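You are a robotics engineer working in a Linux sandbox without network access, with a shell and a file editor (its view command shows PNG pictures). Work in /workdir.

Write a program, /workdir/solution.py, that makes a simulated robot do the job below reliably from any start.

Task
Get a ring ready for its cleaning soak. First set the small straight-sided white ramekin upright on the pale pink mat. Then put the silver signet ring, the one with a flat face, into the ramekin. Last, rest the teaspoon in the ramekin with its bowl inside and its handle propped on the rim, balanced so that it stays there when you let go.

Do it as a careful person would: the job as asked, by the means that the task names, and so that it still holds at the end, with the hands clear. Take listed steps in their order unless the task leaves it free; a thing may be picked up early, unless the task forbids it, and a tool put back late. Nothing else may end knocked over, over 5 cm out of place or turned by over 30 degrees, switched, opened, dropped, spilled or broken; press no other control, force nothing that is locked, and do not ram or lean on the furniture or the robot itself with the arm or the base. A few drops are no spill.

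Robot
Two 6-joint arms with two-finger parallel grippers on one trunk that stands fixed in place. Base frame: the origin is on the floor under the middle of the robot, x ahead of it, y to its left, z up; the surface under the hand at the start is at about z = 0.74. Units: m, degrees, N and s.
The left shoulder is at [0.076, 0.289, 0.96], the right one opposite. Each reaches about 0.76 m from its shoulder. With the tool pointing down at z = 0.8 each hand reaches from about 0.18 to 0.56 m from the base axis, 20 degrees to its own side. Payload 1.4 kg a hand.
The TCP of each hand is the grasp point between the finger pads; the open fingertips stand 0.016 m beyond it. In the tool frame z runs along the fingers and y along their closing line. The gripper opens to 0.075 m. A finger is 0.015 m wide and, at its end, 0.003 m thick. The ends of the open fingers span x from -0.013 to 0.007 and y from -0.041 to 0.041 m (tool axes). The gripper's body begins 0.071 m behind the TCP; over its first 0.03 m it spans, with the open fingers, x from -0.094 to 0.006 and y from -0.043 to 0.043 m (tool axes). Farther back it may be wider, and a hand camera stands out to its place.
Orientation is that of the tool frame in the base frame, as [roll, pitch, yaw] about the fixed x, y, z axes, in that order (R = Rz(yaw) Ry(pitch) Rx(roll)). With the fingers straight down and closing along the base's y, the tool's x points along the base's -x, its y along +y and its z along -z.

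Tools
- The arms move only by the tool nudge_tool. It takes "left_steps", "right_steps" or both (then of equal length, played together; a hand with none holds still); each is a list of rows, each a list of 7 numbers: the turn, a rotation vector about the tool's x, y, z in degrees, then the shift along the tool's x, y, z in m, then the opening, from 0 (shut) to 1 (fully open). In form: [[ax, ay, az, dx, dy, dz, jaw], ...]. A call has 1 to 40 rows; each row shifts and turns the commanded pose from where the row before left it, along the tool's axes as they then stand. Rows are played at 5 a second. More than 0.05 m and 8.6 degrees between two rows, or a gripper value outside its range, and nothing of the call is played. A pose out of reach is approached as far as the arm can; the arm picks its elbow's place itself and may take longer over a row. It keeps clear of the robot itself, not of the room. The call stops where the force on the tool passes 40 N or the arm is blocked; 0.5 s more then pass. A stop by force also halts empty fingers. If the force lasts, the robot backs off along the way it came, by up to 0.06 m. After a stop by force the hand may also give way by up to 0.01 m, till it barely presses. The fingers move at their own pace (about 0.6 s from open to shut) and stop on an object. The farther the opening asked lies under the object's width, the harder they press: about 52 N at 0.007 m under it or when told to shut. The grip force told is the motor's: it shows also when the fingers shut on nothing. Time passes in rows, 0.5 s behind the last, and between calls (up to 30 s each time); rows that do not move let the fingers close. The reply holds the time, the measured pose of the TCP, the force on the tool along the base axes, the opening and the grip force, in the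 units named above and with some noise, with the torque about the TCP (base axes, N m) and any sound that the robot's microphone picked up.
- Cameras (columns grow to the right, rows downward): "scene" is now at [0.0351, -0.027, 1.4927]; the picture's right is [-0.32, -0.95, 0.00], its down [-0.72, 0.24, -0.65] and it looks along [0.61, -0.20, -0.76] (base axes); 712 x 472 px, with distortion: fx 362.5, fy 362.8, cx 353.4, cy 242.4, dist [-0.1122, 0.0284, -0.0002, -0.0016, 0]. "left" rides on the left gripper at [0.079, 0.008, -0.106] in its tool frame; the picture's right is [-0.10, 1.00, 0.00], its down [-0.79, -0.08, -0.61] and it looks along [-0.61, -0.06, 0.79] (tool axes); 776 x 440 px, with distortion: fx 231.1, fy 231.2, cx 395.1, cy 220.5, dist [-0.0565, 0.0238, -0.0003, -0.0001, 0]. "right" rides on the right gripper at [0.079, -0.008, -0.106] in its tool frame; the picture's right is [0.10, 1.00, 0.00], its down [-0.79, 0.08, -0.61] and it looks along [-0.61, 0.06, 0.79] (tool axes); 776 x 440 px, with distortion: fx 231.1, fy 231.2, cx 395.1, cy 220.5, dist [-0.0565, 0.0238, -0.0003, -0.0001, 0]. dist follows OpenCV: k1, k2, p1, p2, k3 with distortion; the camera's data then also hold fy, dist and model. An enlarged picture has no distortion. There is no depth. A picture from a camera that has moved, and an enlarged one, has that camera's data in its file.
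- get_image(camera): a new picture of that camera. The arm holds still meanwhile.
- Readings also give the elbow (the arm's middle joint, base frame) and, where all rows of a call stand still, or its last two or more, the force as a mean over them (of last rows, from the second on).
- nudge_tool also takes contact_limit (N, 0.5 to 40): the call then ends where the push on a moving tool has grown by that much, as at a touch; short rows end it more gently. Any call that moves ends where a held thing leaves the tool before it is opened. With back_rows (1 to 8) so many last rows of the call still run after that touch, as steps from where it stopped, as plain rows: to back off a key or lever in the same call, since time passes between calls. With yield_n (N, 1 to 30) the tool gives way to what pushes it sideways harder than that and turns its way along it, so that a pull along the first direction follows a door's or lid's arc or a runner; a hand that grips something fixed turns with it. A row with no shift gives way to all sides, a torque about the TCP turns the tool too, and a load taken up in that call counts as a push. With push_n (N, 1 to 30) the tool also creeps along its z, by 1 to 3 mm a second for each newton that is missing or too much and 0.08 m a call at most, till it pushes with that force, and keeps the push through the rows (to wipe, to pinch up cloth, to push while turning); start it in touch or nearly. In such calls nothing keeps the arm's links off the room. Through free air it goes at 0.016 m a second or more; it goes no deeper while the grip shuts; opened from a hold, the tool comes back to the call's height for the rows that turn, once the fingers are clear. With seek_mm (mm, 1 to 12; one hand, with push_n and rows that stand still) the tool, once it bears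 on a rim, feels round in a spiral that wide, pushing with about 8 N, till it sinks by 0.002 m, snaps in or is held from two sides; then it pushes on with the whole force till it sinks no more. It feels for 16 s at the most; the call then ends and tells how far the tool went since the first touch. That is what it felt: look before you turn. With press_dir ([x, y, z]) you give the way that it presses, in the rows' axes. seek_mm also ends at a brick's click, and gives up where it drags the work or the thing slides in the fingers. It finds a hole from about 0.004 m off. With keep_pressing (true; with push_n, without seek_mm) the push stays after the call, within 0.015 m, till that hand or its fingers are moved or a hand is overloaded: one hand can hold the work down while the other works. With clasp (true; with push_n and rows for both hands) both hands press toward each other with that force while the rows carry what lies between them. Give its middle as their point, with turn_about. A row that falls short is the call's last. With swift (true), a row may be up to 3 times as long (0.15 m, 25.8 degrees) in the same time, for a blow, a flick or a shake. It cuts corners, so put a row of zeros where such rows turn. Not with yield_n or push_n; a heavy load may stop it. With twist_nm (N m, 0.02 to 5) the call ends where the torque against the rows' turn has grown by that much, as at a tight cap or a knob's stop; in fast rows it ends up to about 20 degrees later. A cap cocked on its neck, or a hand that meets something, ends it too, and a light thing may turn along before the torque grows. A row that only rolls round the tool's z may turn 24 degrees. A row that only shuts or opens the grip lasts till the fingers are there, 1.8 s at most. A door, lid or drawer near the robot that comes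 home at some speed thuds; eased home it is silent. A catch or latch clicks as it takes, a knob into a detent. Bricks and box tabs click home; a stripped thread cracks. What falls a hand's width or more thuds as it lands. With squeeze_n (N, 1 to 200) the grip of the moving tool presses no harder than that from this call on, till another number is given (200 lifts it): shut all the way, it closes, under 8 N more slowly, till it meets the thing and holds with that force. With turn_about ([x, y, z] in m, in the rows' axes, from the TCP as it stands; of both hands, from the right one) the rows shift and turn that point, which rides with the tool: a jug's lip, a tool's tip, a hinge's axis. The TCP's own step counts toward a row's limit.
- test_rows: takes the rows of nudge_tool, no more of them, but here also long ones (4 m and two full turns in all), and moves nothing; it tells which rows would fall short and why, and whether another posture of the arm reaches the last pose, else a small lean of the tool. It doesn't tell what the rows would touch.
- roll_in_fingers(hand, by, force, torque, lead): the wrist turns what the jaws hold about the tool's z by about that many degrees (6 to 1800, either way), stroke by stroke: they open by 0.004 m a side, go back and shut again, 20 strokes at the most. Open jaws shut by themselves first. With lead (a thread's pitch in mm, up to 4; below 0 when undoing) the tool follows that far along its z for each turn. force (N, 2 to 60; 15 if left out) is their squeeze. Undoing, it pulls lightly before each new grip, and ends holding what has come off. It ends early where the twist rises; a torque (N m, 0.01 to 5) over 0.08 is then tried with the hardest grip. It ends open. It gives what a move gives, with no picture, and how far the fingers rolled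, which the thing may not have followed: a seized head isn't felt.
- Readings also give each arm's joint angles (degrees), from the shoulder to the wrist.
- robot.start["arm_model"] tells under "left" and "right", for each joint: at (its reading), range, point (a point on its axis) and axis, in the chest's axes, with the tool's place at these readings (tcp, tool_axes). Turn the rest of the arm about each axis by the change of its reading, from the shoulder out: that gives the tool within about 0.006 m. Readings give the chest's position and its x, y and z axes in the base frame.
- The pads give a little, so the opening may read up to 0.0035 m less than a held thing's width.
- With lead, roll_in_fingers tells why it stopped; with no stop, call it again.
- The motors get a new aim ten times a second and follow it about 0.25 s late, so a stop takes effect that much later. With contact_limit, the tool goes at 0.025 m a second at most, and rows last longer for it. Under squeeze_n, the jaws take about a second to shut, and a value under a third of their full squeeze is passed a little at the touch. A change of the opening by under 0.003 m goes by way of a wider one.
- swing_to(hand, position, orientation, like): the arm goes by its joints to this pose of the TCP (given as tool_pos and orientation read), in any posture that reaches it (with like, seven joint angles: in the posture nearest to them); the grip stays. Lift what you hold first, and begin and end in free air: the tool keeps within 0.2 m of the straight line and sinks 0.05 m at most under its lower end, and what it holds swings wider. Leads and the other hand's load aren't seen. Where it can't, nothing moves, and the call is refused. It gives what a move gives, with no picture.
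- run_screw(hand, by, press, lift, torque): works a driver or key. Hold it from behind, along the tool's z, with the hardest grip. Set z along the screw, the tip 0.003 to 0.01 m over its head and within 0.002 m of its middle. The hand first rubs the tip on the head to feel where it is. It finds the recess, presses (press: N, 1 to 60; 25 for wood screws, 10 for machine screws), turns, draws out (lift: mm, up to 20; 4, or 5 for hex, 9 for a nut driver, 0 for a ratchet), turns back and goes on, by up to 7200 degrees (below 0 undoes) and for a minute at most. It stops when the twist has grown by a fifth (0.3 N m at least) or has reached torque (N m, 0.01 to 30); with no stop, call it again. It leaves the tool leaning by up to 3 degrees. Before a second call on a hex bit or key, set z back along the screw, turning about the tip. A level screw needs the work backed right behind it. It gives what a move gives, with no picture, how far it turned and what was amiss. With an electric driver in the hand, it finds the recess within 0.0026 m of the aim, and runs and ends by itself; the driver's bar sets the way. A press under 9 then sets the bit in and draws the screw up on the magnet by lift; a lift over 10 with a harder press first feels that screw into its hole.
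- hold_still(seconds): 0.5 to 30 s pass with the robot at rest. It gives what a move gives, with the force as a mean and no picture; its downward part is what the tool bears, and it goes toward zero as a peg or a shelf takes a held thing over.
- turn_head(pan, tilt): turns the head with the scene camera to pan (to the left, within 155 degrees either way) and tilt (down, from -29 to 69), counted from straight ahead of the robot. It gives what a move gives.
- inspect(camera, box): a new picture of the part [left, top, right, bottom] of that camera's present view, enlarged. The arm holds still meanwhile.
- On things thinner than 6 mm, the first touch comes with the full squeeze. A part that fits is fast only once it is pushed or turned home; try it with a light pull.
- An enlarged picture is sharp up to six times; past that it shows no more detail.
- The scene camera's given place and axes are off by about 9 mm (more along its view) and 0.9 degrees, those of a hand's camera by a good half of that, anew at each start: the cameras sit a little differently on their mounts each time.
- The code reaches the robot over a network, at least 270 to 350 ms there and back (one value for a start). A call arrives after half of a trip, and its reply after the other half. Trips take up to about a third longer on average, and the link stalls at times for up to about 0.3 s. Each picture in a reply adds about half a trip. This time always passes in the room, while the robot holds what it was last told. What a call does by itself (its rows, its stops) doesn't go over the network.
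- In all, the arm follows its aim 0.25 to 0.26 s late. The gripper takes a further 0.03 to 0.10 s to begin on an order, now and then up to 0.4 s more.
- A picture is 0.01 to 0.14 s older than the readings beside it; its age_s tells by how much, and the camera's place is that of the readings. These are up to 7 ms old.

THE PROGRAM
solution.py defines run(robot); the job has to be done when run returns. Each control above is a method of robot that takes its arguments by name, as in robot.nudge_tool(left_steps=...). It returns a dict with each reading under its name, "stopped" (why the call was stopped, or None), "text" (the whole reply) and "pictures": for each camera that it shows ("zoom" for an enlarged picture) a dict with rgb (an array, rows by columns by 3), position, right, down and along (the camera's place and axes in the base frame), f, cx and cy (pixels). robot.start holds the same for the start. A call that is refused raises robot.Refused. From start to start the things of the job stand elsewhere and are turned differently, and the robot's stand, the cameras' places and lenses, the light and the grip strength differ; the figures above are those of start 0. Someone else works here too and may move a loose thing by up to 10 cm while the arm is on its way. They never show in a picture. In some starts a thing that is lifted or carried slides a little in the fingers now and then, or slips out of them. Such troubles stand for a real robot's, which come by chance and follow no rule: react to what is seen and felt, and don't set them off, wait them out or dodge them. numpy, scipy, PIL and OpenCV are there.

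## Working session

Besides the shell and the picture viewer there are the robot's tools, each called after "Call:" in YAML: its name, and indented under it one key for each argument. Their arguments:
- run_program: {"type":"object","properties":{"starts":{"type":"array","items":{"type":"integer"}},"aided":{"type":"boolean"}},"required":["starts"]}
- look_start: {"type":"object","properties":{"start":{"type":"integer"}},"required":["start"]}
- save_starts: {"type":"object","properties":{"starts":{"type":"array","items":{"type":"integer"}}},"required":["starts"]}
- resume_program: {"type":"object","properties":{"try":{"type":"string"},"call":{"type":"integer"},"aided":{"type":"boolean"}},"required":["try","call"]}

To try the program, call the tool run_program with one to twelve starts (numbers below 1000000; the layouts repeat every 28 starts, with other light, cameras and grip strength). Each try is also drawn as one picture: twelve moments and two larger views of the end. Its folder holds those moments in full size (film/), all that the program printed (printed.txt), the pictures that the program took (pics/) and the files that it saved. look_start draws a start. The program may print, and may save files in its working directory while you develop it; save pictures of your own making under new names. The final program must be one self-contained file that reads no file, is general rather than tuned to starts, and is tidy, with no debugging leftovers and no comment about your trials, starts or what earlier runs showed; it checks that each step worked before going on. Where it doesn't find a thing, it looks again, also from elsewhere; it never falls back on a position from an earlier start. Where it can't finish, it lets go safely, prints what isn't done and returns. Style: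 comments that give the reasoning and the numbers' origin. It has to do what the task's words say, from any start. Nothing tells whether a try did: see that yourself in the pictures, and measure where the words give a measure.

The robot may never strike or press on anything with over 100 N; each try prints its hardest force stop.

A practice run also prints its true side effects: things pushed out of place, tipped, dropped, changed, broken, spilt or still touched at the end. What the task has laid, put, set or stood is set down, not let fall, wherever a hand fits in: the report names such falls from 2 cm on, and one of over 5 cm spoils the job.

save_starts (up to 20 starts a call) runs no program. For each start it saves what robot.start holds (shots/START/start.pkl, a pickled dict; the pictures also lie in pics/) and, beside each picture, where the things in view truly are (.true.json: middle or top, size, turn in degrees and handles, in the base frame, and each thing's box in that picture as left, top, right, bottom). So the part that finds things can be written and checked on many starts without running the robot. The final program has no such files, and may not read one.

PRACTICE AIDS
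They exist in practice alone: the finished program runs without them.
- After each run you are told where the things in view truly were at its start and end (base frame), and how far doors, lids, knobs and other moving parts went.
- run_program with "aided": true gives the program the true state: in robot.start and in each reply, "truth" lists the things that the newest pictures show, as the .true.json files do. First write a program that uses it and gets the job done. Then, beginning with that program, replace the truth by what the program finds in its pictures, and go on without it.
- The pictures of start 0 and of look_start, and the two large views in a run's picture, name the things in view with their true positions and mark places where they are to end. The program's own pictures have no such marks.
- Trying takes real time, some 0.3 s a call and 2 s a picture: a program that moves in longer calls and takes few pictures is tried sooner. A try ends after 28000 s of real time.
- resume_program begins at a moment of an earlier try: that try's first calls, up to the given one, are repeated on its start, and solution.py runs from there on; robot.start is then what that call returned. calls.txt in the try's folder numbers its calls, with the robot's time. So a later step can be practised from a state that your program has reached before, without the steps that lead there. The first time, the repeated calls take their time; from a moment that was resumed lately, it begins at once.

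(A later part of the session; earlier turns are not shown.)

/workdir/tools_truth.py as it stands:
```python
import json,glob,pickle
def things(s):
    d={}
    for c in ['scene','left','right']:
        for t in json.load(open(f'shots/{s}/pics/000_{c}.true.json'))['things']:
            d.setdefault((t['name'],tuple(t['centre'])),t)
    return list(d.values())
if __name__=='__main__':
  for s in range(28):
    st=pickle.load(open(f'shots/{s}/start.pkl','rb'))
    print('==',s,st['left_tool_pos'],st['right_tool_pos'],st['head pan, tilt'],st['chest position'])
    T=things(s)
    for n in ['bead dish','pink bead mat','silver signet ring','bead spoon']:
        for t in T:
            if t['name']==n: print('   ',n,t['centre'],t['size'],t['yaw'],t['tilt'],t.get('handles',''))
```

View /workdir/v/sc0.jpg

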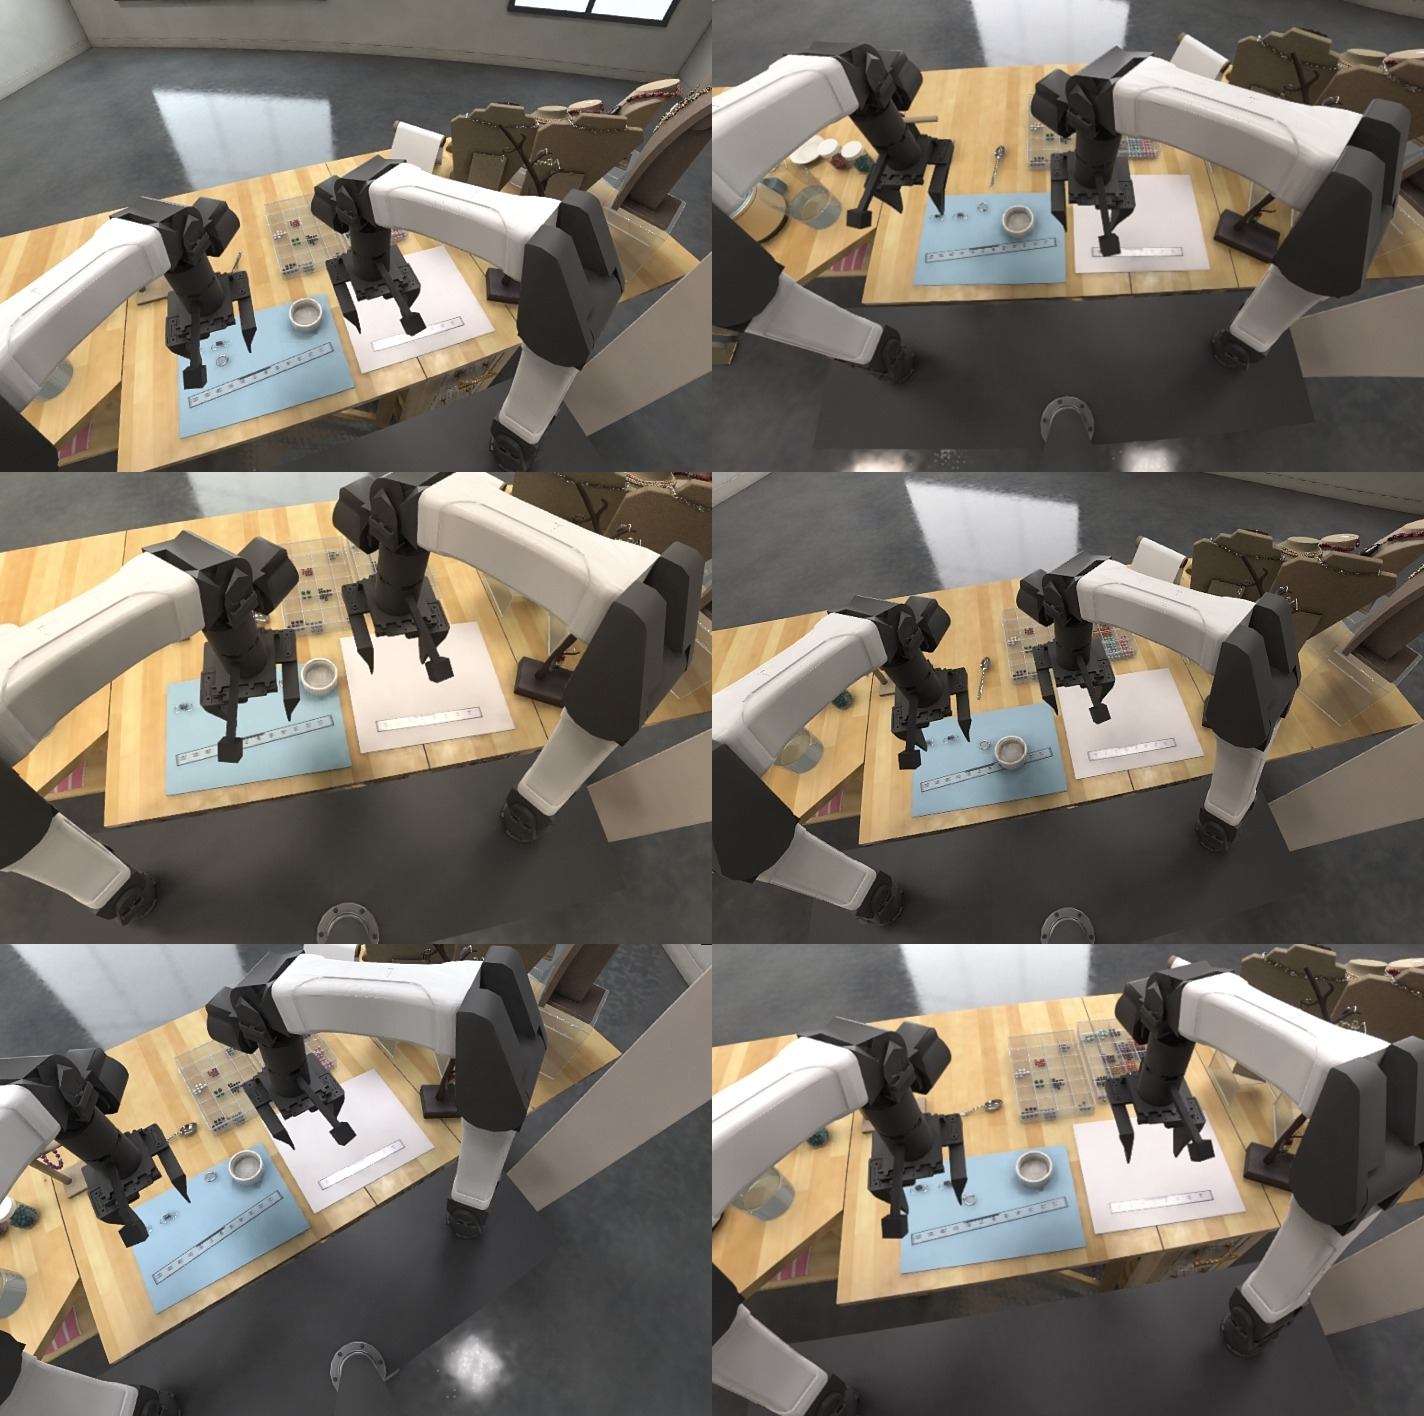

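View /workdir/v/sc6.jpg

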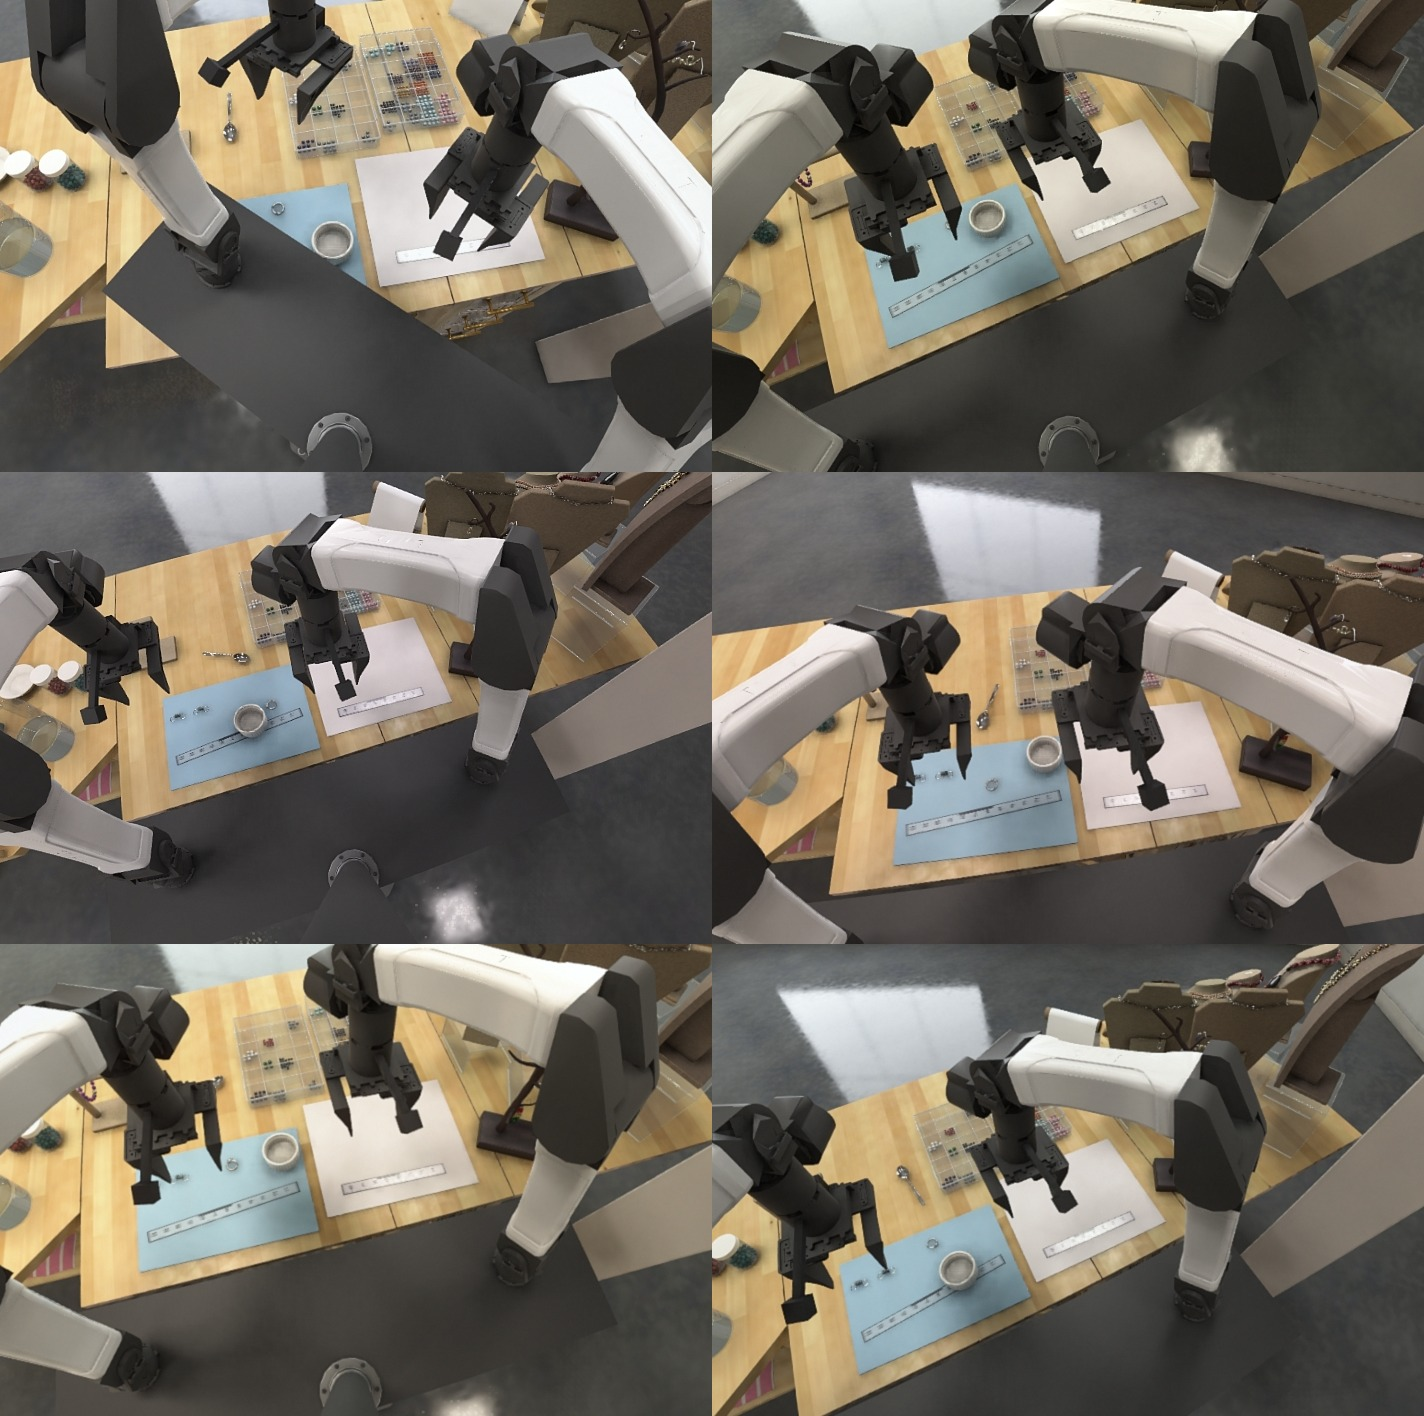

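View /workdir/v/sc24.jpg

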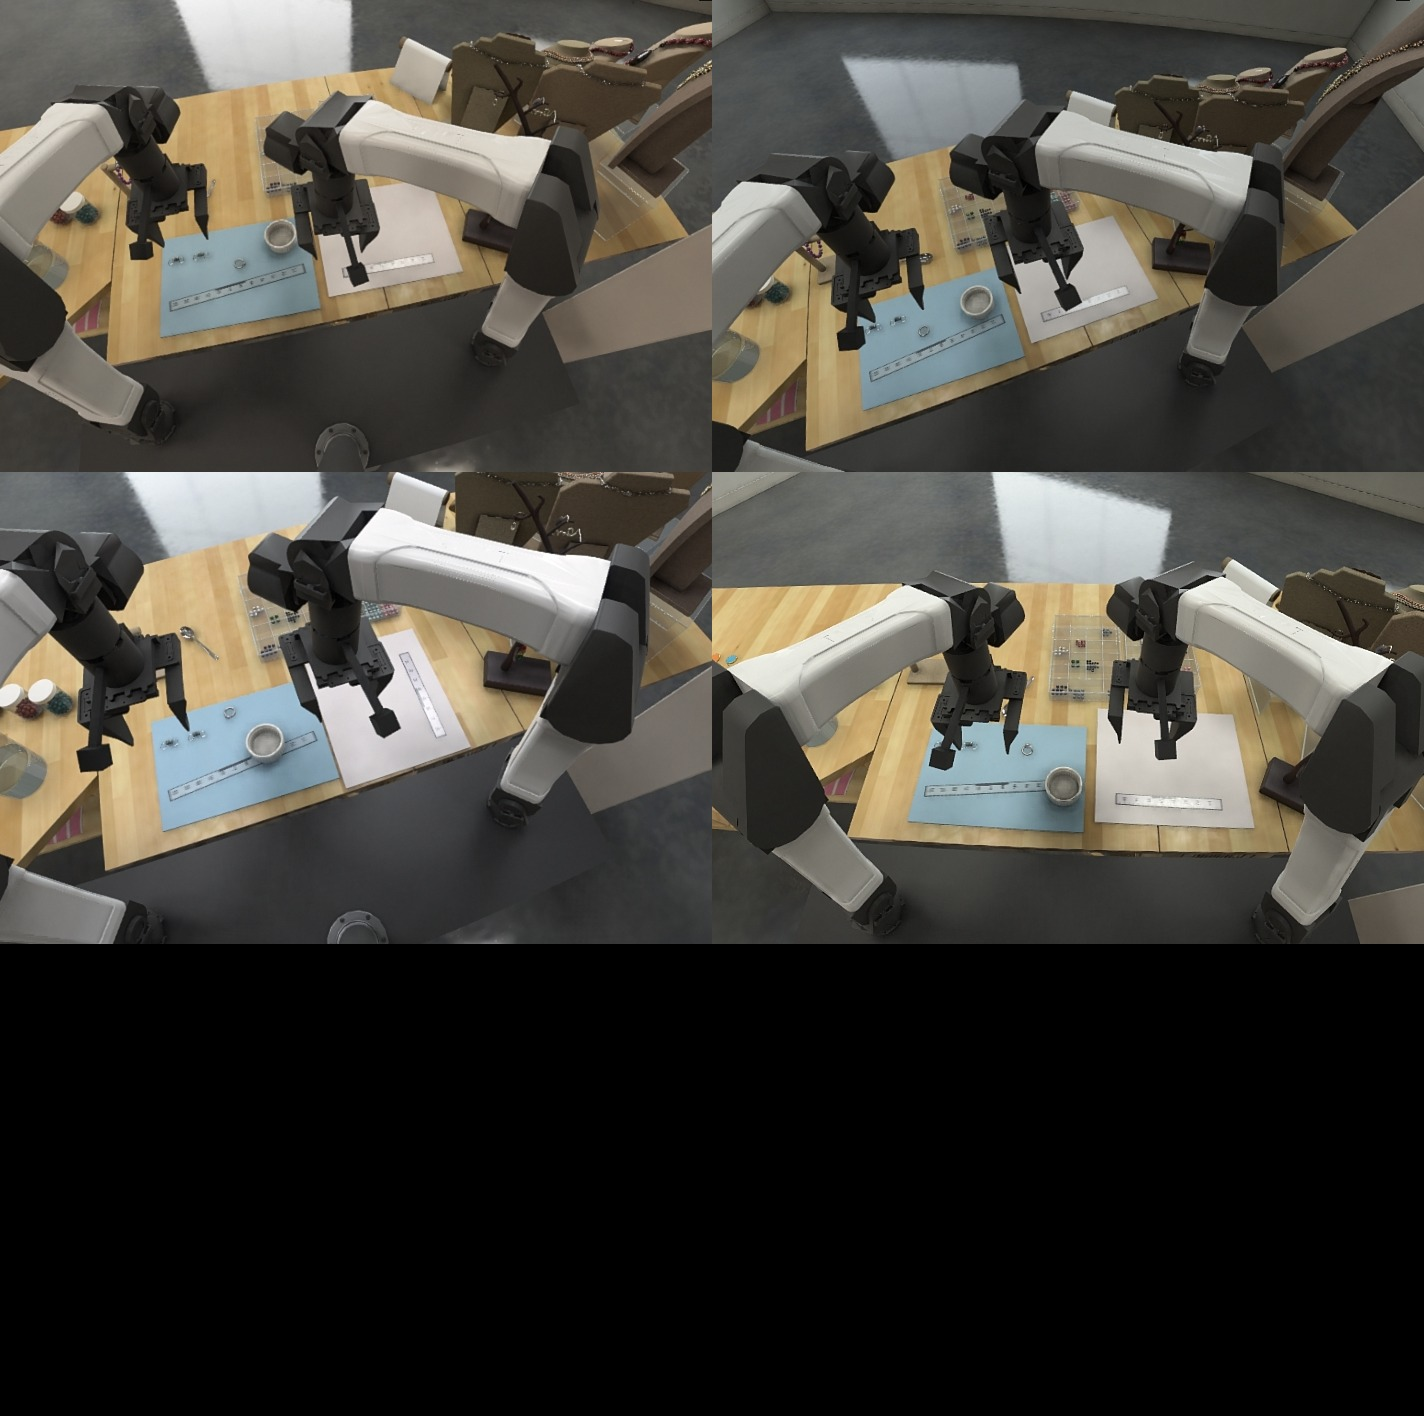

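```bash
cd /workdir; python3 -c "
from tools_truth import *
import pickle
for s in [0,1,6,16,22,26]:
    print('==',s)
    for t in things(s): print('  ',t['name'],t['centre'],t['size'],t['yaw'],t['foot_top_z'])
for s in range(28):
    st=pickle.load(open(f'shots/{s}/start.pkl','rb'))
    p=st['pictures']; print(s,p['scene']['f'],p['scene']['dist'][:2],p['left']['f'],p['left']['cx'],p['left']['cy'],p['left']['dist'][:2],p['right']['f'],[t['centre'][:2] for t in things(s) if t['name'] in('branch earring stand','bracelet arm','blue bead mat')])
"
```

```text
== 0
   bead dish [0.469, -0.054, 0.761] [0.075, 0.073, 0.035] 84.0 [0.744, 0.779]
   pink bead mat [0.438, -0.298, 0.742] [0.325, 0.275, 0.004] 89.0 [0.74, 0.744]
   silver signet ring [0.428, 0.15, 0.748] [0.029, 0.028, 0.009] -99.0 [0.743, 0.752]
   bead spoon [0.668, 0.096, 0.747] [0.14, 0.029, 0.014] 158.0 [0.74, 0.754]
   long ruler [0.37, 0.068, 0.745] [0.319, 0.024, 0.002] 95.0 [0.744, 0.746]
   blue bead mat [0.408, 0.068, 0.742] [0.36, 0.245, 0.004] 89.0 [0.74, 0.744]
   short ruler [0.35, -0.285, 0.745] [0.222, 0.024, 0.002] 88.0 [0.744, 0.746]
   spring bead stopper [0.467, 0.15, 0.749] [0.036, 0.016, 0.01] 90.0 [0.744, 0.754]
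   spring bead stopper [0.467, 0.21, 0.749] [0.036, 0.016, 0.01] 90.0 [0.744, 0.754]
   silver loop earring [0.453, -0.456, 1.122] [0.007, 0.016, 0.037] 90.0 [1.103, 1.14]
   silver disc earring [0.419, -0.509, 1.134] [0.012, 0.022, 0.027] 90.0 [1.121, 1.148]
   wire script pendant [0.416, -0.531, 1.108] [0.037, 0.044, 0.02] 90.0 [1.098, 1.118]
   purple bracelet [0.68, 0.295, 0.852] [0.009, 0.076, 0.074] 90.0 [0.815, 0.889]
   beaded tassel earring [0.392, -0.561, 0.832] [0.022, 0.028, 0.098] 90.0 [0.783, 0.881]
   branch earring stand [0.382, -0.536, 0.966] [0.235, 0.16, 0.453] 90.0 [0.74, 1.193]
   bracelet arm [0.68, 0.27, 0.81] [0.15, 0.08, 0.14] 90.0 [0.74, 0.88]
== 1
   bead dish [0.384, 0.099, 0.761] [0.075, 0.073, 0.035] -41.0 [0.744, 0.779]
   pink bead mat [0.388, -0.198, 0.742] [0.325, 0.275, 0.004] 89.0 [0.74, 0.744]
   silver signet ring [0.441, 0.195, 0.748] [0.029, 0.028, 0.009] -146.0 [0.743, 0.752]
   bead spoon [0.568, 0.166, 0.747] [0.14, 0.029, 0.014] -10.0 [0.74, 0.754]
   long ruler [0.32, 0.168, 0.745] [0.319, 0.024, 0.002] 95.0 [0.744, 0.746]
   blue bead mat [0.358, 0.168, 0.742] [0.36, 0.245, 0.004] 89.0 [0.74, 0.744]
   spring bead stopper [0.417, 0.25, 0.749] [0.036, 0.016, 0.01] 90.0 [0.744, 0.754]
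   spring bead stopper [0.417, 0.31, 0.749] [0.036, 0.016, 0.01] 90.0 [0.744, 0.754]
   short ruler [0.3, -0.185, 0.745] [0.222, 0.024, 0.002] 88.0 [0.744, 0.746]
   silver loop earring [0.403, -0.356, 1.122] [0.007, 0.016, 0.037] 90.0 [1.103, 1.14]
   purple bracelet [0.63, 0.395, 0.852] [0.009, 0.076, 0.074] 90.0 [0.815, 0.889]
   bracelet arm [0.63, 0.37, 0.81] [0.15, 0.08, 0.14] 90.0 [0.74, 0.88]
   silver disc earring [0.369, -0.409, 1.134] [0.012, 0.022, 0.027] 90.0 [1.121, 1.148]
   measuring jug [0.46, 0.64, 0.812] [0.173, 0.12, 0.145] 30.0 [0.74, 0.885]
   beaded tassel earring [0.342, -0.461, 0.832] [0.022, 0.028, 0.098] 90.0 [0.783, 0.881]
   teal jar cap [0.6, 0.55, 0.809] [0.057, 0.057, 0.011] 90.0 [0.804, 0.815]
== 6
   bead dish [0.219, 0.201, 0.763] [0.075, 0.073, 0.035] 152.0 [0.744, 0.782]
   pink bead mat [0.414, 0.064, 0.742] [0.325, 0.275, 0.004] 133.0 [0.74, 0.744]
   silver signet ring [0.224, 0.336, 0.748] [0.029, 0.028, 0.009] -143.0 [0.743, 0.752]
   bead spoon [0.342, 0.564, 0.747] [0.14, 0.029, 0.014] -137.0 [0.74, 0.754]
   short ruler [0.344, 0.01, 0.745] [0.222, 0.024, 0.002] 133.0 [0.744, 0.746]
   blue bead mat [0.134, 0.301, 0.742] [0.36, 0.245, 0.004] 134.0 [0.74, 0.744]Traceback (most recent call last):
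  File "<string>", line 6, in <module>
    for t in things(s): print('  ',t['name'],t['centre'],t['size'],t['yaw'],t['foot_top_z'])
                                                         ~^^^^^^^^
KeyError: 'size'
```

```bash
cd /workdir; python3 -c "
from tools_truth import *
import pickle
for s in [6,22,26]:
    print('==',s)
    for t in things(s): print('  ',t['name'],t['centre'],t.get('size'),t.get('yaw'),t.get('foot_top_z'))
for s in range(28):
    st=pickle.load(open(f'shots/{s}/start.pkl','rb'))
    p=st['pictures']; print(s,p['scene']['f'],p['scene']['dist'][:2],p['left']['f'],p['left']['cx'],p['left']['cy'],p['left']['dist'][:2],p['right']['f'],[(t['name'][:6],t['centre'][:2]) for t in things(s) if t['name'] in('branch earring stand','bracelet arm','blue bead mat')])
"
```

```text
== 6
   bead dish [0.219, 0.201, 0.763] [0.075, 0.073, 0.035] 152.0 [0.744, 0.782]
   pink bead mat [0.414, 0.064, 0.742] [0.325, 0.275, 0.004] 133.0 [0.74, 0.744]
   silver signet ring [0.224, 0.336, 0.748] [0.029, 0.028, 0.009] -143.0 [0.743, 0.752]
   bead spoon [0.342, 0.564, 0.747] [0.14, 0.029, 0.014] -137.0 [0.74, 0.754]
   short ruler [0.344, 0.01, 0.745] [0.222, 0.024, 0.002] 133.0 [0.744, 0.746]
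   blue bead mat [0.134, 0.301, 0.742] [0.36, 0.245, 0.004] 134.0 [0.74, 0.744]
   far bead box lid [0.487, 0.402, 0.778] None None None
   long ruler [0.107, 0.275, 0.745] [0.319, 0.024, 0.002] 140.0 [0.744, 0.746]
   silver loop earring [0.537, -0.038, 1.122] [0.007, 0.016, 0.037] 135.0 [1.103, 1.14]
   far bead box [0.487, 0.403, 0.758] [0.175, 0.262, 0.036] 135.0 [0.74, 0.776]
   silver disc earring [0.55, -0.099, 1.134] [0.012, 0.022, 0.027] 135.0 [1.121, 1.148]
   wire script pendant [0.564, -0.117, 1.108] [0.037, 0.044, 0.02] 135.0 [1.098, 1.118]
   purple bracelet [0.166, 0.654, 0.852] [0.009, 0.076, 0.074] 135.0 [0.815, 0.889]
   beaded tassel earring [0.567, -0.155, 0.832] [0.022, 0.028, 0.098] 135.0 [0.783, 0.881]
   branch earring stand [0.543, -0.145, 0.966] [0.235, 0.16, 0.453] 135.0 [0.74, 1.193]
   bracelet arm [0.184, 0.636, 0.81] [0.15, 0.08, 0.14] 135.0 [0.74, 0.88]
== 22
   bead dish [0.401, 0.014, 0.761] [0.075, 0.073, 0.035] 88.0 [0.744, 0.779]
   pink bead mat [0.338, -0.248, 0.742] [0.325, 0.275, 0.004] 89.0 [0.74, 0.744]
   silver signet ring [0.317, 0.164, 0.748] [0.029, 0.028, 0.009] -9.0 [0.743, 0.752]
   bead spoon [0.544, 0.152, 0.747] [0.14, 0.029, 0.014] 101.0 [0.74, 0.754]
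   blue bead mat [0.308, 0.118, 0.742] [0.36, 0.245, 0.004] 89.0 [0.74, 0.744]
   long ruler [0.27, 0.118, 0.745] [0.319, 0.024, 0.002] 95.0 [0.744, 0.746]
   spring bead stopper [0.367, 0.2, 0.749] [0.036, 0.016, 0.01] 90.0 [0.744, 0.754]
   spring bead stopper [0.367, 0.26, 0.749] [0.036, 0.016, 0.01] 90.0 [0.744, 0.754]
   short ruler [0.25, -0.235, 0.745] [0.222, 0.024, 0.002] 88.0 [0.744, 0.746]
   far bead box lid [0.629, -0.06, 0.778] None None None
   purple bracelet [0.58, 0.345, 0.852] [0.009, 0.076, 0.074] 90.0 [0.815, 0.889]
   far bead box [0.629, -0.059, 0.758] [0.175, 0.262, 0.036] 90.0 [0.74, 0.776]
   silver disc earring [0.319, -0.459, 1.134] [0.012, 0.022, 0.027] 90.0 [1.121, 1.148]
   bracelet arm [0.58, 0.32, 0.81] [0.15, 0.08, 0.14] 90.0 [0.74, 0.88]
   wire script pendant [0.316, -0.481, 1.108] [0.037, 0.044, 0.02] 90.0 [1.098, 1.118]
   near bead box lid [0.657, -0.248, 0.778] None None None
== 26
   bead dish [0.343, 0.061, 0.763] [0.075, 0.073, 0.035] -56.0 [0.743, 0.782]
   pink bead mat [0.368, -0.204, 0.742] [0.325, 0.275, 0.004] 179.0 [0.74, 0.744]
   silver signet ring [0.448, 0.122, 0.748] [0.029, 0.028, 0.009] 153.0 [0.743, 0.752]
   bead spoon [0.658, 0.159, 0.747] [0.14, 0.029, 0.014] 30.0 [0.74, 0.754]
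   long ruler [0.32, 0.118, 0.745] [0.319, 0.024, 0.002] 95.0 [0.744, 0.746]
   blue bead mat [0.358, 0.118, 0.742] [0.36, 0.245, 0.004] 89.0 [0.74, 0.744]
   spring bead stopper [0.417, 0.2, 0.749] [0.036, 0.016, 0.01] 90.0 [0.744, 0.754]
   spring bead stopper [0.417, 0.26, 0.749] [0.036, 0.016, 0.01] 90.0 [0.744, 0.754]
   short ruler [0.357, -0.292, 0.745] [0.222, 0.024, 0.002] 179.0 [0.744, 0.746]
   silver loop earring [0.403, -0.406, 1.122] [0.007, 0.016, 0.037] 90.0 [1.103, 1.14]
   silver disc earring [0.369, -0.459, 1.134] [0.012, 0.022, 0.027] 90.0 [1.121, 1.148]
   wire script pendant [0.366, -0.481, 1.108] [0.037, 0.044, 0.02] 90.0 [1.098, 1.118]
0 362.5 [-0.1122  0.0284] 231.1 395.1 220.5 [-0.0565  0.0238] 231.1 [('blue b', [0.408, 0.068]), ('branch', [0.382, -0.536]), ('bracel', [0.68, 0.27])]
1 310.4 [-0.1122  0.0284] 231.1 395.1 220.5 [-0.0565  0.0238] 231.1 [('blue b', [0.358, 0.168]), ('bracel', [0.63, 0.37])]
2 396.0 [-0.1122  0.0284] 231.1 395.1 220.5 [-0.0565  0.0238] 231.1 [('blue b', [0.358, 0.118]), ('branch', [0.332, -0.486])]
3 334.3 [-0.1122  0.0284] 231.1 395.1 220.5 [-0.0565  0.0238] 231.1 [('blue b', [0.358, 0.118]), ('bracel', [0.63, 0.32])]
4 345.4 [-0.1122  0.0284] 231.1 395.1 220.5 [-0.0565  0.0238] 231.1 [('blue b', [0.358, 0.118]), ('branch', [0.332, -0.486]), ('bracel', [0.63, 0.32])]
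5 397.3 [-0.1122  0.0284] 231.1 395.1 220.5 [-0.0565  0.0238] 231.1 [('blue b', [0.408, 0.068]), ('branch', [0.382, -0.537])]
6 407.6 [-0.1122  0.0284] 231.1 395.1 220.5 [-0.0565  0.0238] 231.1 [('blue b', [0.134, 0.301]), ('branch', [0.543, -0.145]), ('bracel', [0.184, 0.636])]
7 372.2 [-0.1122  0.0284] 231.1 395.1 220.5 [-0.0565  0.0238] 231.1 [('blue b', [0.358, 0.068]), ('branch', [0.332, -0.537])]
8 325.4 [-0.1122  0.0284] 231.1 395.1 220.5 [-0.0565  0.0238] 231.1 [('blue b', [0.358, 0.168]), ('bracel', [0.63, 0.37])]
9 383.4 [-0.1122  0.0284] 231.1 395.1 220.5 [-0.0565  0.0238] 231.1 [('blue b', [0.358, 0.118]), ('bracel', [0.63, 0.32])]
10 374.0 [-0.1122  0.0284] 231.1 395.1 220.5 [-0.0565  0.0238] 231.1 [('blue b', [0.358, 0.168]), ('branch', [0.332, -0.436])]
11 362.3 [-0.1122  0.0284] 231.1 395.1 220.5 [-0.0565  0.0238] 231.1 [('blue b', [0.358, 0.118]), ('branch', [0.332, -0.487])]
12 389.7 [-0.1122  0.0284] 231.1 395.1 220.5 [-0.0565  0.0238] 231.1 [('blue b', [0.358, 0.118])]
13 356.6 [-0.1122  0.0284] 231.1 395.1 220.5 [-0.0565  0.0238] 231.1 [('blue b', [0.408, 0.168]), ('branch', [0.382, -0.437])]
14 334.2 [-0.1122  0.0284] 231.1 395.1 220.5 [-0.0565  0.0238] 231.1 [('blue b', [0.358, 0.168]), ('branch', [0.332, -0.437])]
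15 376.0 [-0.1122  0.0284] 231.1 395.1 220.5 [-0.0565  0.0238] 231.1 [('blue b', [0.358, 0.118]), ('branch', [0.332, -0.486])]
16 375.0 [-0.1122  0.0284] 231.1 395.1 220.5 [-0.0565  0.0238] 231.1 [('blue b', [0.308, 0.118]), ('bracel', [0.58, 0.32])]
17 392.6 [-0.1122  0.0284] 231.1 395.1 220.5 [-0.0565  0.0238] 231.1 [('blue b', [0.358, 0.068])]
18 325.1 [-0.1122  0.0284] 231.1 395.1 220.5 [-0.0565  0.0238] 231.1 [('blue b', [0.358, 0.168]), ('branch', [0.332, -0.436])]
19 311.2 [-0.1122  0.0284] 231.1 395.1 220.5 [-0.0565  0.0238] 231.1 [('blue b', [0.308, 0.118]), ('bracel', [0.58, 0.32]), ('branch', [0.282, -0.487])]
20 372.2 [-0.1122  0.0284] 231.1 395.1 220.5 [-0.0565  0.0238] 231.1 [('blue b', [0.358, 0.168]), ('branch', [0.332, -0.437])]
21 321.2 [-0.1122  0.0284] 231.1 395.1 220.5 [-0.0565  0.0238] 231.1 [('blue b', [0.408, 0.118])]
22 417.9 [-0.1122  0.0284] 231.1 395.1 220.5 [-0.0565  0.0238] 231.1 [('blue b', [0.308, 0.118]), ('bracel', [0.58, 0.32])]
23 391.4 [-0.1122  0.0284] 231.1 395.1 220.5 [-0.0565  0.0238] 231.1 [('blue b', [0.408, 0.068]), ('branch', [0.382, -0.537])]
24 342.1 [-0.1122  0.0284] 231.1 395.1 220.5 [-0.0565  0.0238] 231.1 [('blue b', [0.358, 0.168]), ('bracel', [0.63, 0.37])]
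25 332.1 [-0.1122  0.0284] 231.1 395.1 220.5 [-0.0565  0.0238] 231.1 [('blue b', [0.358, 0.168])]
26 378.1 [-0.1122  0.0284] 231.1 395.1 220.5 [-0.0565  0.0238] 231.1 [('blue b', [0.358, 0.118])]
27 378.9 [-0.1122  0.0284] 231.1 395.1 220.5 [-0.0565  0.0238] 231.1 [('blue b', [0.358, 0.168]), ('branch', [0.332, -0.436])]
```

```bash
mkdir -p /workdir/dev; cd /workdir; cat > dev/kin.py <<'E'
import numpy as np
from scipy.spatial.transform import Rotation as Rot
def rot(axis,deg): 
    return Rot.from_rotvec(np.asarray(axis,float)/np.linalg.norm(axis)*np.radians(deg)).as_matrix()
class Kin:
    def __init__(s,start,side):
        m=start['arm_model'][side]; k=[0,1,3,4,5,6]
        C=np.array(start['chest axes']).T; c=np.array(start['chest position'])
        s.at=np.array(m['at'])[k]; s.rng=np.array(m['range'])[k]
        s.pt=np.array(m['point'])[k]@C.T+c; s.ax=np.array(m['axis'])[k]@C.T
        s.ax/=np.linalg.norm(s.ax,axis=1)[:,None]
        s.tcp=C@np.array(m['tcp'])+c; s.R=C@np.array(m['tool_axes']).T
    def fk(s,q,full=False):
        R=np.eye(3);t=np.zeros(3);P=[];A=[]
        for i in range(6):
            P.append(R@s.pt[i]+t);A.append(R@s.ax[i])
            r=rot(s.ax[i],q[i]-s.at[i])
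            t=t+R@(s.pt[i]-r@s.pt[i]);R=R@r
        if full: return R@s.tcp+t,R@s.R,np.array(P),np.array(A)
        return R@s.tcp+t,R@s.R
    def ik(s,p,R,q0=None):
        q=np.array(s.at if q0 is None else q0,float)
        for _ in range(60):
            p1,R1,P,A=s.fk(q,True)
            e=np.r_[p-p1,0.2*Rot.from_matrix(R@R1.T).as_rotvec()]
            if np.linalg.norm(e)<1e-4: break
            J=np.vstack([np.cross(A,p1-P).T,0.2*A.T])
            dq=J.T@np.linalg.solve(J@J.T+1e-4*np.eye(6),e)
            dq*=min(1,0.4/np.abs(dq).max())
            q=np.clip(q+np.degrees(dq),s.rng[:,0],s.rng[:,1])
        return q,np.linalg.norm(e)
DOWN=np.diag([-1.,1,-1])
E
cat > /tmp/a.py <<'E'
import sys;sys.path.insert(0,'/workdir/dev')
from kin import *
import pickle
np.set_printoptions(precision=3,suppress=True,linewidth=150)
st=pickle.load(open('/workdir/shots/0/start.pkl','rb'))
L=Kin(st,'left');R=Kin(st,'right')
# along a radial line from the left shoulder
for z in (0.76,0.85,0.97,1.05):
  for tilt in (0,15,30,45):
    out=[]
    for r in np.arange(0.1,0.8,0.01):
        az=-35
        p=np.array([0.06+r*np.cos(np.radians(az)),0.3+r*np.sin(np.radians(az)),z])
        Rr=rot([0,0,1],az)@rot([0,1,0],-tilt)@DOWN
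        q,e=L.ik(p,Rr)
        if e<1e-3: out.append((r,q))
    if out: print(z,tilt,round(out[0][0],2),out[0][1],round(out[-1][0],2),out[-1][1])
E
python3 /tmp/a.py
```

```text
0.76 0 0.1 [ 35.021   1.625 164.563  13.812  90.     -0.002] 0.49 [35.025 82.704 19.497 77.779 90.     0.002]
0.76 15 0.12 [ 35.02  -10.968 173.494   2.473  89.998  -0.003] 0.55 [35.025 78.123 28.087 58.772 89.999  0.002]
0.76 30 0.19 [ 35.02   -1.385 173.13  -21.737  89.998  -0.001] 0.61 [35.025 77.211 32.991 39.79  89.999  0.002]
0.76 45 0.25 [ 35.021  16.783 173.512 -55.294  89.996   0.   ] 0.67 [35.025 82.182 29.521 23.29  89.999  0.003]
0.85 0 0.1 [ 35.02  -22.483 153.01   49.474  90.     -0.002] 0.47 [35.025 67.183 30.206 82.594 90.     0.002]
0.85 15 0.1 [ 35.019 -44.739 160.856  48.882  89.999  -0.003] 0.53 [35.025 64.921 33.917 66.154 89.999  0.002]
0.85 30 0.1 [ 35.028 -71.98  166.96   55.02   90.003   0.005] 0.6 [35.025 69.576 27.809 52.606 89.999  0.002]
0.85 45 0.14 [ 35.097 -84.061 173.178  45.875  90.063   0.051] 0.66 [35.025 70.693 32.213 32.087 89.999  0.003]
0.97 0 0.1 [ 35.019 -28.836 128.258  80.575  89.999  -0.003] 0.39 [35.024 38.934 54.553 86.504 90.     0.002]
0.97 15 0.1 [ 35.021 -44.033 133.154  75.878  90.     -0.002] 0.48 [35.025 50.187 34.    80.809 89.999  0.002]
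0.97 30 0.1 [ 35.03  -60.243 138.367  71.876  90.004   0.006] 0.56 [35.025 62.334 13.747 73.776 89.999  0.002]
0.97 45 0.1 [ 35.497 -77.632 143.606  69.027  90.351   0.332] 0.63 [35.025 65.879 13.768 55.318 89.999  0.003]
1.05 15 0.12 [ 35.019 -33.316 110.478  87.838  89.998  -0.003] 0.41 [35.024 33.28  43.909 87.807 89.999  0.002]
1.05 30 0.1 [ 35.018 -50.359 117.14   83.219  89.997  -0.003] 0.5 [35.024 43.082 30.371 76.539 89.999  0.002]
1.05 45 0.1 [ 35.398 -64.425 123.584  75.841  90.277   0.263] 0.58 [35.025 48.211 28.408 58.365 89.999  0.003]
```

```bash
cd /workdir; cat > solution.py <<'E'
import os, sys, pickle, numpy as np
from scipy.spatial.transform import Rotation as Rot
def eul(R): return Rot.from_matrix(R).as_euler('xyz',degrees=True).tolist()
def rot(axis,deg): return Rot.from_rotvec(np.asarray(axis,float)/np.linalg.norm(axis)*np.radians(deg)).as_matrix()
DOWN=np.diag([-1.,1,-1])
def proj(p,X):
    d=np.array(X)-p['position']; x,y=d@p['right']/(d@p['along']),d@p['down']/(d@p['along'])
    k=p.get('dist',[0,0]); r=x*x+y*y; s=1+k[0]*r+k[1]*r*r
    return p['cx']+p['f']*x*s,p['cy']+p['f']*y*s
def show(tag,r,h):
    print(tag,r['time'],r['stopped'],r[h+'_tool_pos'],r[h+'_orientation'],r[h+'_ft_force'],r[h+'_gripper_width'],r[h+'_joint angles'],list(r.get('pictures',{})))
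def run(robot):
    print(os.getcwd(),os.path.exists('/workdir/dev/kin.py'),sys.version)
    print([a for a in dir(robot) if not a.startswith('__')])
    T={t['name']:t for t in robot.start['truth']} if isinstance(robot.start['truth'],list) else robot.start['truth']
    print(type(robot.start['truth']),T)
    r=robot.nudge_tool(left_steps=[[0,0,0,0,0,0,1]]); print(r['text']); print(r.keys())
    for i in range(3):
        r=robot.nudge_tool(left_steps=[[0,0,0,0,0,0,1]]); show('zero',r,'left')
    r=robot.swing_to(hand='left',position=[0.22,0.3,0.98],orientation=[180,0,180]); print(r['text'])
    r=robot.swing_to(hand='right',position=[0.17,-0.2,0.98],orientation=eul(rot([0,0,1],40)@DOWN)); show('sw',r,'right')
    r=robot.turn_head(pan=0,tilt=60); print(r['text'],r.get('pictures',{}).keys())
    r=robot.get_image(camera='scene'); print(r['text'],r.keys()); p=r['pictures']['scene']
    for X,h in (([0.343,0.054,0.763],40),([0.385,0.119,0.748],40),([0.591,0.106,0.747],40)):
        u,v=proj(p,X)
        r=robot.inspect(camera='scene',box=[int(u-h*1.5),int(v-h),int(u+h*1.5),int(v+h)])
        z=r['pictures']['zoom']; print({a:(b if a!='rgb' else b.shape) for a,b in z.items()})
    print(r['text'],r.get('truth'))
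    for pos,tilt in (([0.42,0.12,0.86],0),([0.6,0.12,0.84],25)):
        r=robot.swing_to(hand='left',position=pos,orientation=eul(rot([0,0,1],-15)@rot([0,1,0],-tilt)@DOWN)); show('sw',r,'left')
        r=robot.get_image(camera='left'); print(r.get('truth'))
        r=robot.inspect(camera='left',box=[250,60,550,260])
        z=r['pictures']['zoom']; print({a:(b if a!='rgb' else b.shape) for a,b in z.items()})
        for i in range(2):
            r=robot.nudge_tool(left_steps=[[0,0,0,0,0,0,1]]); show('zero',r,'left')
        for i in range(4):
            r=robot.nudge_tool(left_steps=[[0,0,0,0,0,0.003,1]]); show('3mm',r,'left')
        for i in range(4):
            r=robot.nudge_tool(left_steps=[[0,0,0,0,0,-0.003,1]]); show('-3mm',r,'left')
    print(robot.test_rows(left_steps=[[0,0,0,-0.3,0,0,1]])['text'])
E
```

```text
(no output)
```

Call:
run_program:
  starts: [3]
  aided: true

```text
start 3: the program ran to its end; ended at 37 s after 38 calls; force stops 0; side effects: none; picture: runs/003_start3/film.png
truly, at the start (base frame, m): bead dish middle [0.343, 0.054, 0.763], turned -61.0 degrees; pink bead mat middle [0.388, -0.248, 0.742], turned 89.0 degrees; silver signet ring middle [0.385, 0.119, 0.748], turned -108.0 degrees; bead spoon middle [0.591, 0.106, 0.747], turned -15.0 degrees; long ruler middle [0.32, 0.118, 0.745], turned 95.0 degrees; blue bead mat middle [0.358, 0.118, 0.742], turned 89.0 degrees; spring bead stopper middle [0.417, 0.2, 0.749], turned 90.0 degrees; short ruler middle [0.3, -0.235, 0.745], turned 88.0 degrees; spring bead stopper middle [0.417, 0.26, 0.749], turned 90.0 degrees; silver loop earring middle [0.403, -0.406, 1.122], turned 90.0 degrees; silver disc earring middle [0.369, -0.459, 1.134], turned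 90.0 degrees; purple bracelet middle [0.63, 0.345, 0.852], turned 90.0 degrees; far bead box lid middle [0.679, -0.06, 0.778], turned to -0.0 degrees (shut 0.0, open 115.0); wire script pendant middle [0.366, -0.481, 1.108], turned 90.0 degrees; far bead box middle [0.679, -0.059, 0.758], turned 90.0 degrees; bracelet arm middle [0.63, 0.32, 0.81], turned 90.0 degrees
truly, at the end (base frame, m): bead dish middle [0.343, 0.054, 0.763], turned -61.0 degrees; pink bead mat middle [0.388, -0.248, 0.742], turned 89.0 degrees; silver signet ring middle [0.385, 0.119, 0.748], turned -108.0 degrees; bead spoon middle [0.591, 0.106, 0.747], turned -15.0 degrees; navy blue bead middle [0.577, 0.019, 0.748], turned -20.0 degrees; navy blue bead middle [0.567, 0.02, 0.748], turned 22.0 degrees; navy blue bead middle [0.588, 0.009, 0.748], turned -70.0 degrees; navy blue bead middle [0.577, 0.009, 0.748], turned -68.0 degrees; navy blue bead middle [0.567, 0.009, 0.748], turned 138.0 degrees; navy blue bead middle [0.588, -0.001, 0.748], turned 129.0 degrees; navy blue bead middle [0.577, -0.001, 0.748], turned -55.0 degrees; navy blue bead middle [0.567, 0.0, 0.748], turned -62.0 degrees; navy blue bead middle [0.587, -0.011, 0.748], turned 61.0 degrees; navy blue bead middle [0.567, -0.011, 0.748], turned -102.0 degrees; white bead middle [0.695, 0.02, 0.748], turned 141.0 degrees; grey bead middle [0.578, -0.023, 0.748], turned 103.0 degrees
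truly, parts that move: far bead box lid turns from 0 (shut) to 115 (open) degrees: -0 at the start, -0 to -0 on the way, -0 at the end
, 'yaw': -102.0, 'tilt': 110, 'foot_top_z': [0.742, 0.754]}, {'name': 'grey bead', 'centre': [0.578, -0.023, 0.748], 'size': [0.008, 0.008, 0.008], 'yaw': 103.0, 'tilt': 92, 'foot_top_z': [0.744, 0.752]}, {'name': 'grey bead', 'centre': [0.577, -0.034, 0.748], 'size': [0.008, 0.008, 0.008], 'yaw': 30.0, 'tilt': 79, 'foot_top_z': [0.742, 0.754]}, {'name': 'grey bead', 'centre': [0.567, -0.034, 0.748], 'size': [0.008, 0.008, 0.008], 'yaw': 108.0, 'tilt': 55, 'foot_top_z': [0.741, 0.755]}, {'name': 'grey bead', 'centre': [0.577, -0.043, 0.748], 'size': [0.008, 0.008, 0.008], 'yaw': -155.0, 'tilt': 121, 'foot_top_z': [0.741, 0.755]}, {'name': 'grey bead', 'centre': [0.567, -0.043, 0.748], 'size': [0.008, 0.008, 0.008], 'yaw': -42.0, 'tilt': 96, 'foot_top_z': [0.743, 0.753]}]
{'position': array([0.4867, 0.1571, 0.9068]), 'right': array([0.344 , 0.9382, 0.0388]), 'down': array([ 0.4174, -0.1898,  0.8887]), 'along': array([ 0.8411, -0.2895, -0.4569]), 'f': 496.1, 'cx': 376.8, 'cy': 355.6, 'age_s': 0.048, 'rgb': (443, 776, 3)}
zero 26.9 None [0.5982, 0.1189, 0.845] [-179.8, 25.1, 165.0] [-6.9, 1.5, 0.0] 0.075 [18.7, 62.2, 0.0, 41.9, 50.8, 91.4, 3.4] []
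zero 28.0 None [0.5983, 0.1189, 0.8449] [-179.8, 25.1, 165.0] [-6.8, 2.7, -0.4] 0.075 [18.7, 62.2, 0.0, 41.9, 50.8, 91.4, 3.4] []
3mm 29.0 None [0.5995, 0.1181, 0.8415] [-179.8, 25.0, 165.0] [-9.6, 2.6, -0.7] 0.075 [18.8, 63.0, 0.0, 41.2, 50.8, 91.4, 3.4] []
3mm 30.2 None [0.6003, 0.1192, 0.8406] [-179.8, 25.1, 165.1] [-14.6, 4.9, 0.3] 0.075 [18.7, 63.2, 0.0, 41.2, 50.6, 91.4, 3.4] []
3mm 31.2 None [0.6018, 0.1178, 0.8367] [-179.8, 25.1, 165.0] [-12.2, 3.0, -0.4] 0.075 [18.7, 64.0, 0.0, 40.5, 50.4, 91.4, 3.4] []
3mm 32.3 None [0.6021, 0.1176, 0.834] [-179.8, 25.0, 165.0] [-9.4, 3.1, -0.7] 0.075 [18.7, 64.4, 0.0, 40.3, 50.4, 91.4, 3.4] []
-3mm 33.3 None [0.604, 0.1173, 0.8371] [-179.8, 25.5, 165.0] [-6.3, 2.3, -0.1] 0.075 [18.7, 64.4, 0.0, 39.7, 50.5, 91.4, 3.4] []
-3mm 34.4 None [0.6037, 0.1173, 0.8373] [-179.8, 25.4, 165.0] [1.6, -0.8, 0.2] 0.075 [18.7, 64.3, 0.0, 39.7, 50.5, 91.4, 3.4] []
-3mm 35.5 None [0.5981, 0.1195, 0.8294] [-179.8, 24.1, 165.0] [-7.0, 3.1, -1.1] 0.075 [18.7, 64.3, 0.0, 41.2, 50.4, 91.3, 3.4] []
-3mm 36.6 None [0.597, 0.1189, 0.8307] [-179.9, 23.8, 164.9] [-9.6, 4.1, -3.1] 0.075 [18.8, 64.3, 0.0, 41.0, 51.0, 91.4, 3.4] []
left hand would fall short: row 1 (row 1: the arm can't take that pose from this posture; short by 0.285 m and 0.0 degrees; no clear posture reaches the last pose from here)
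```

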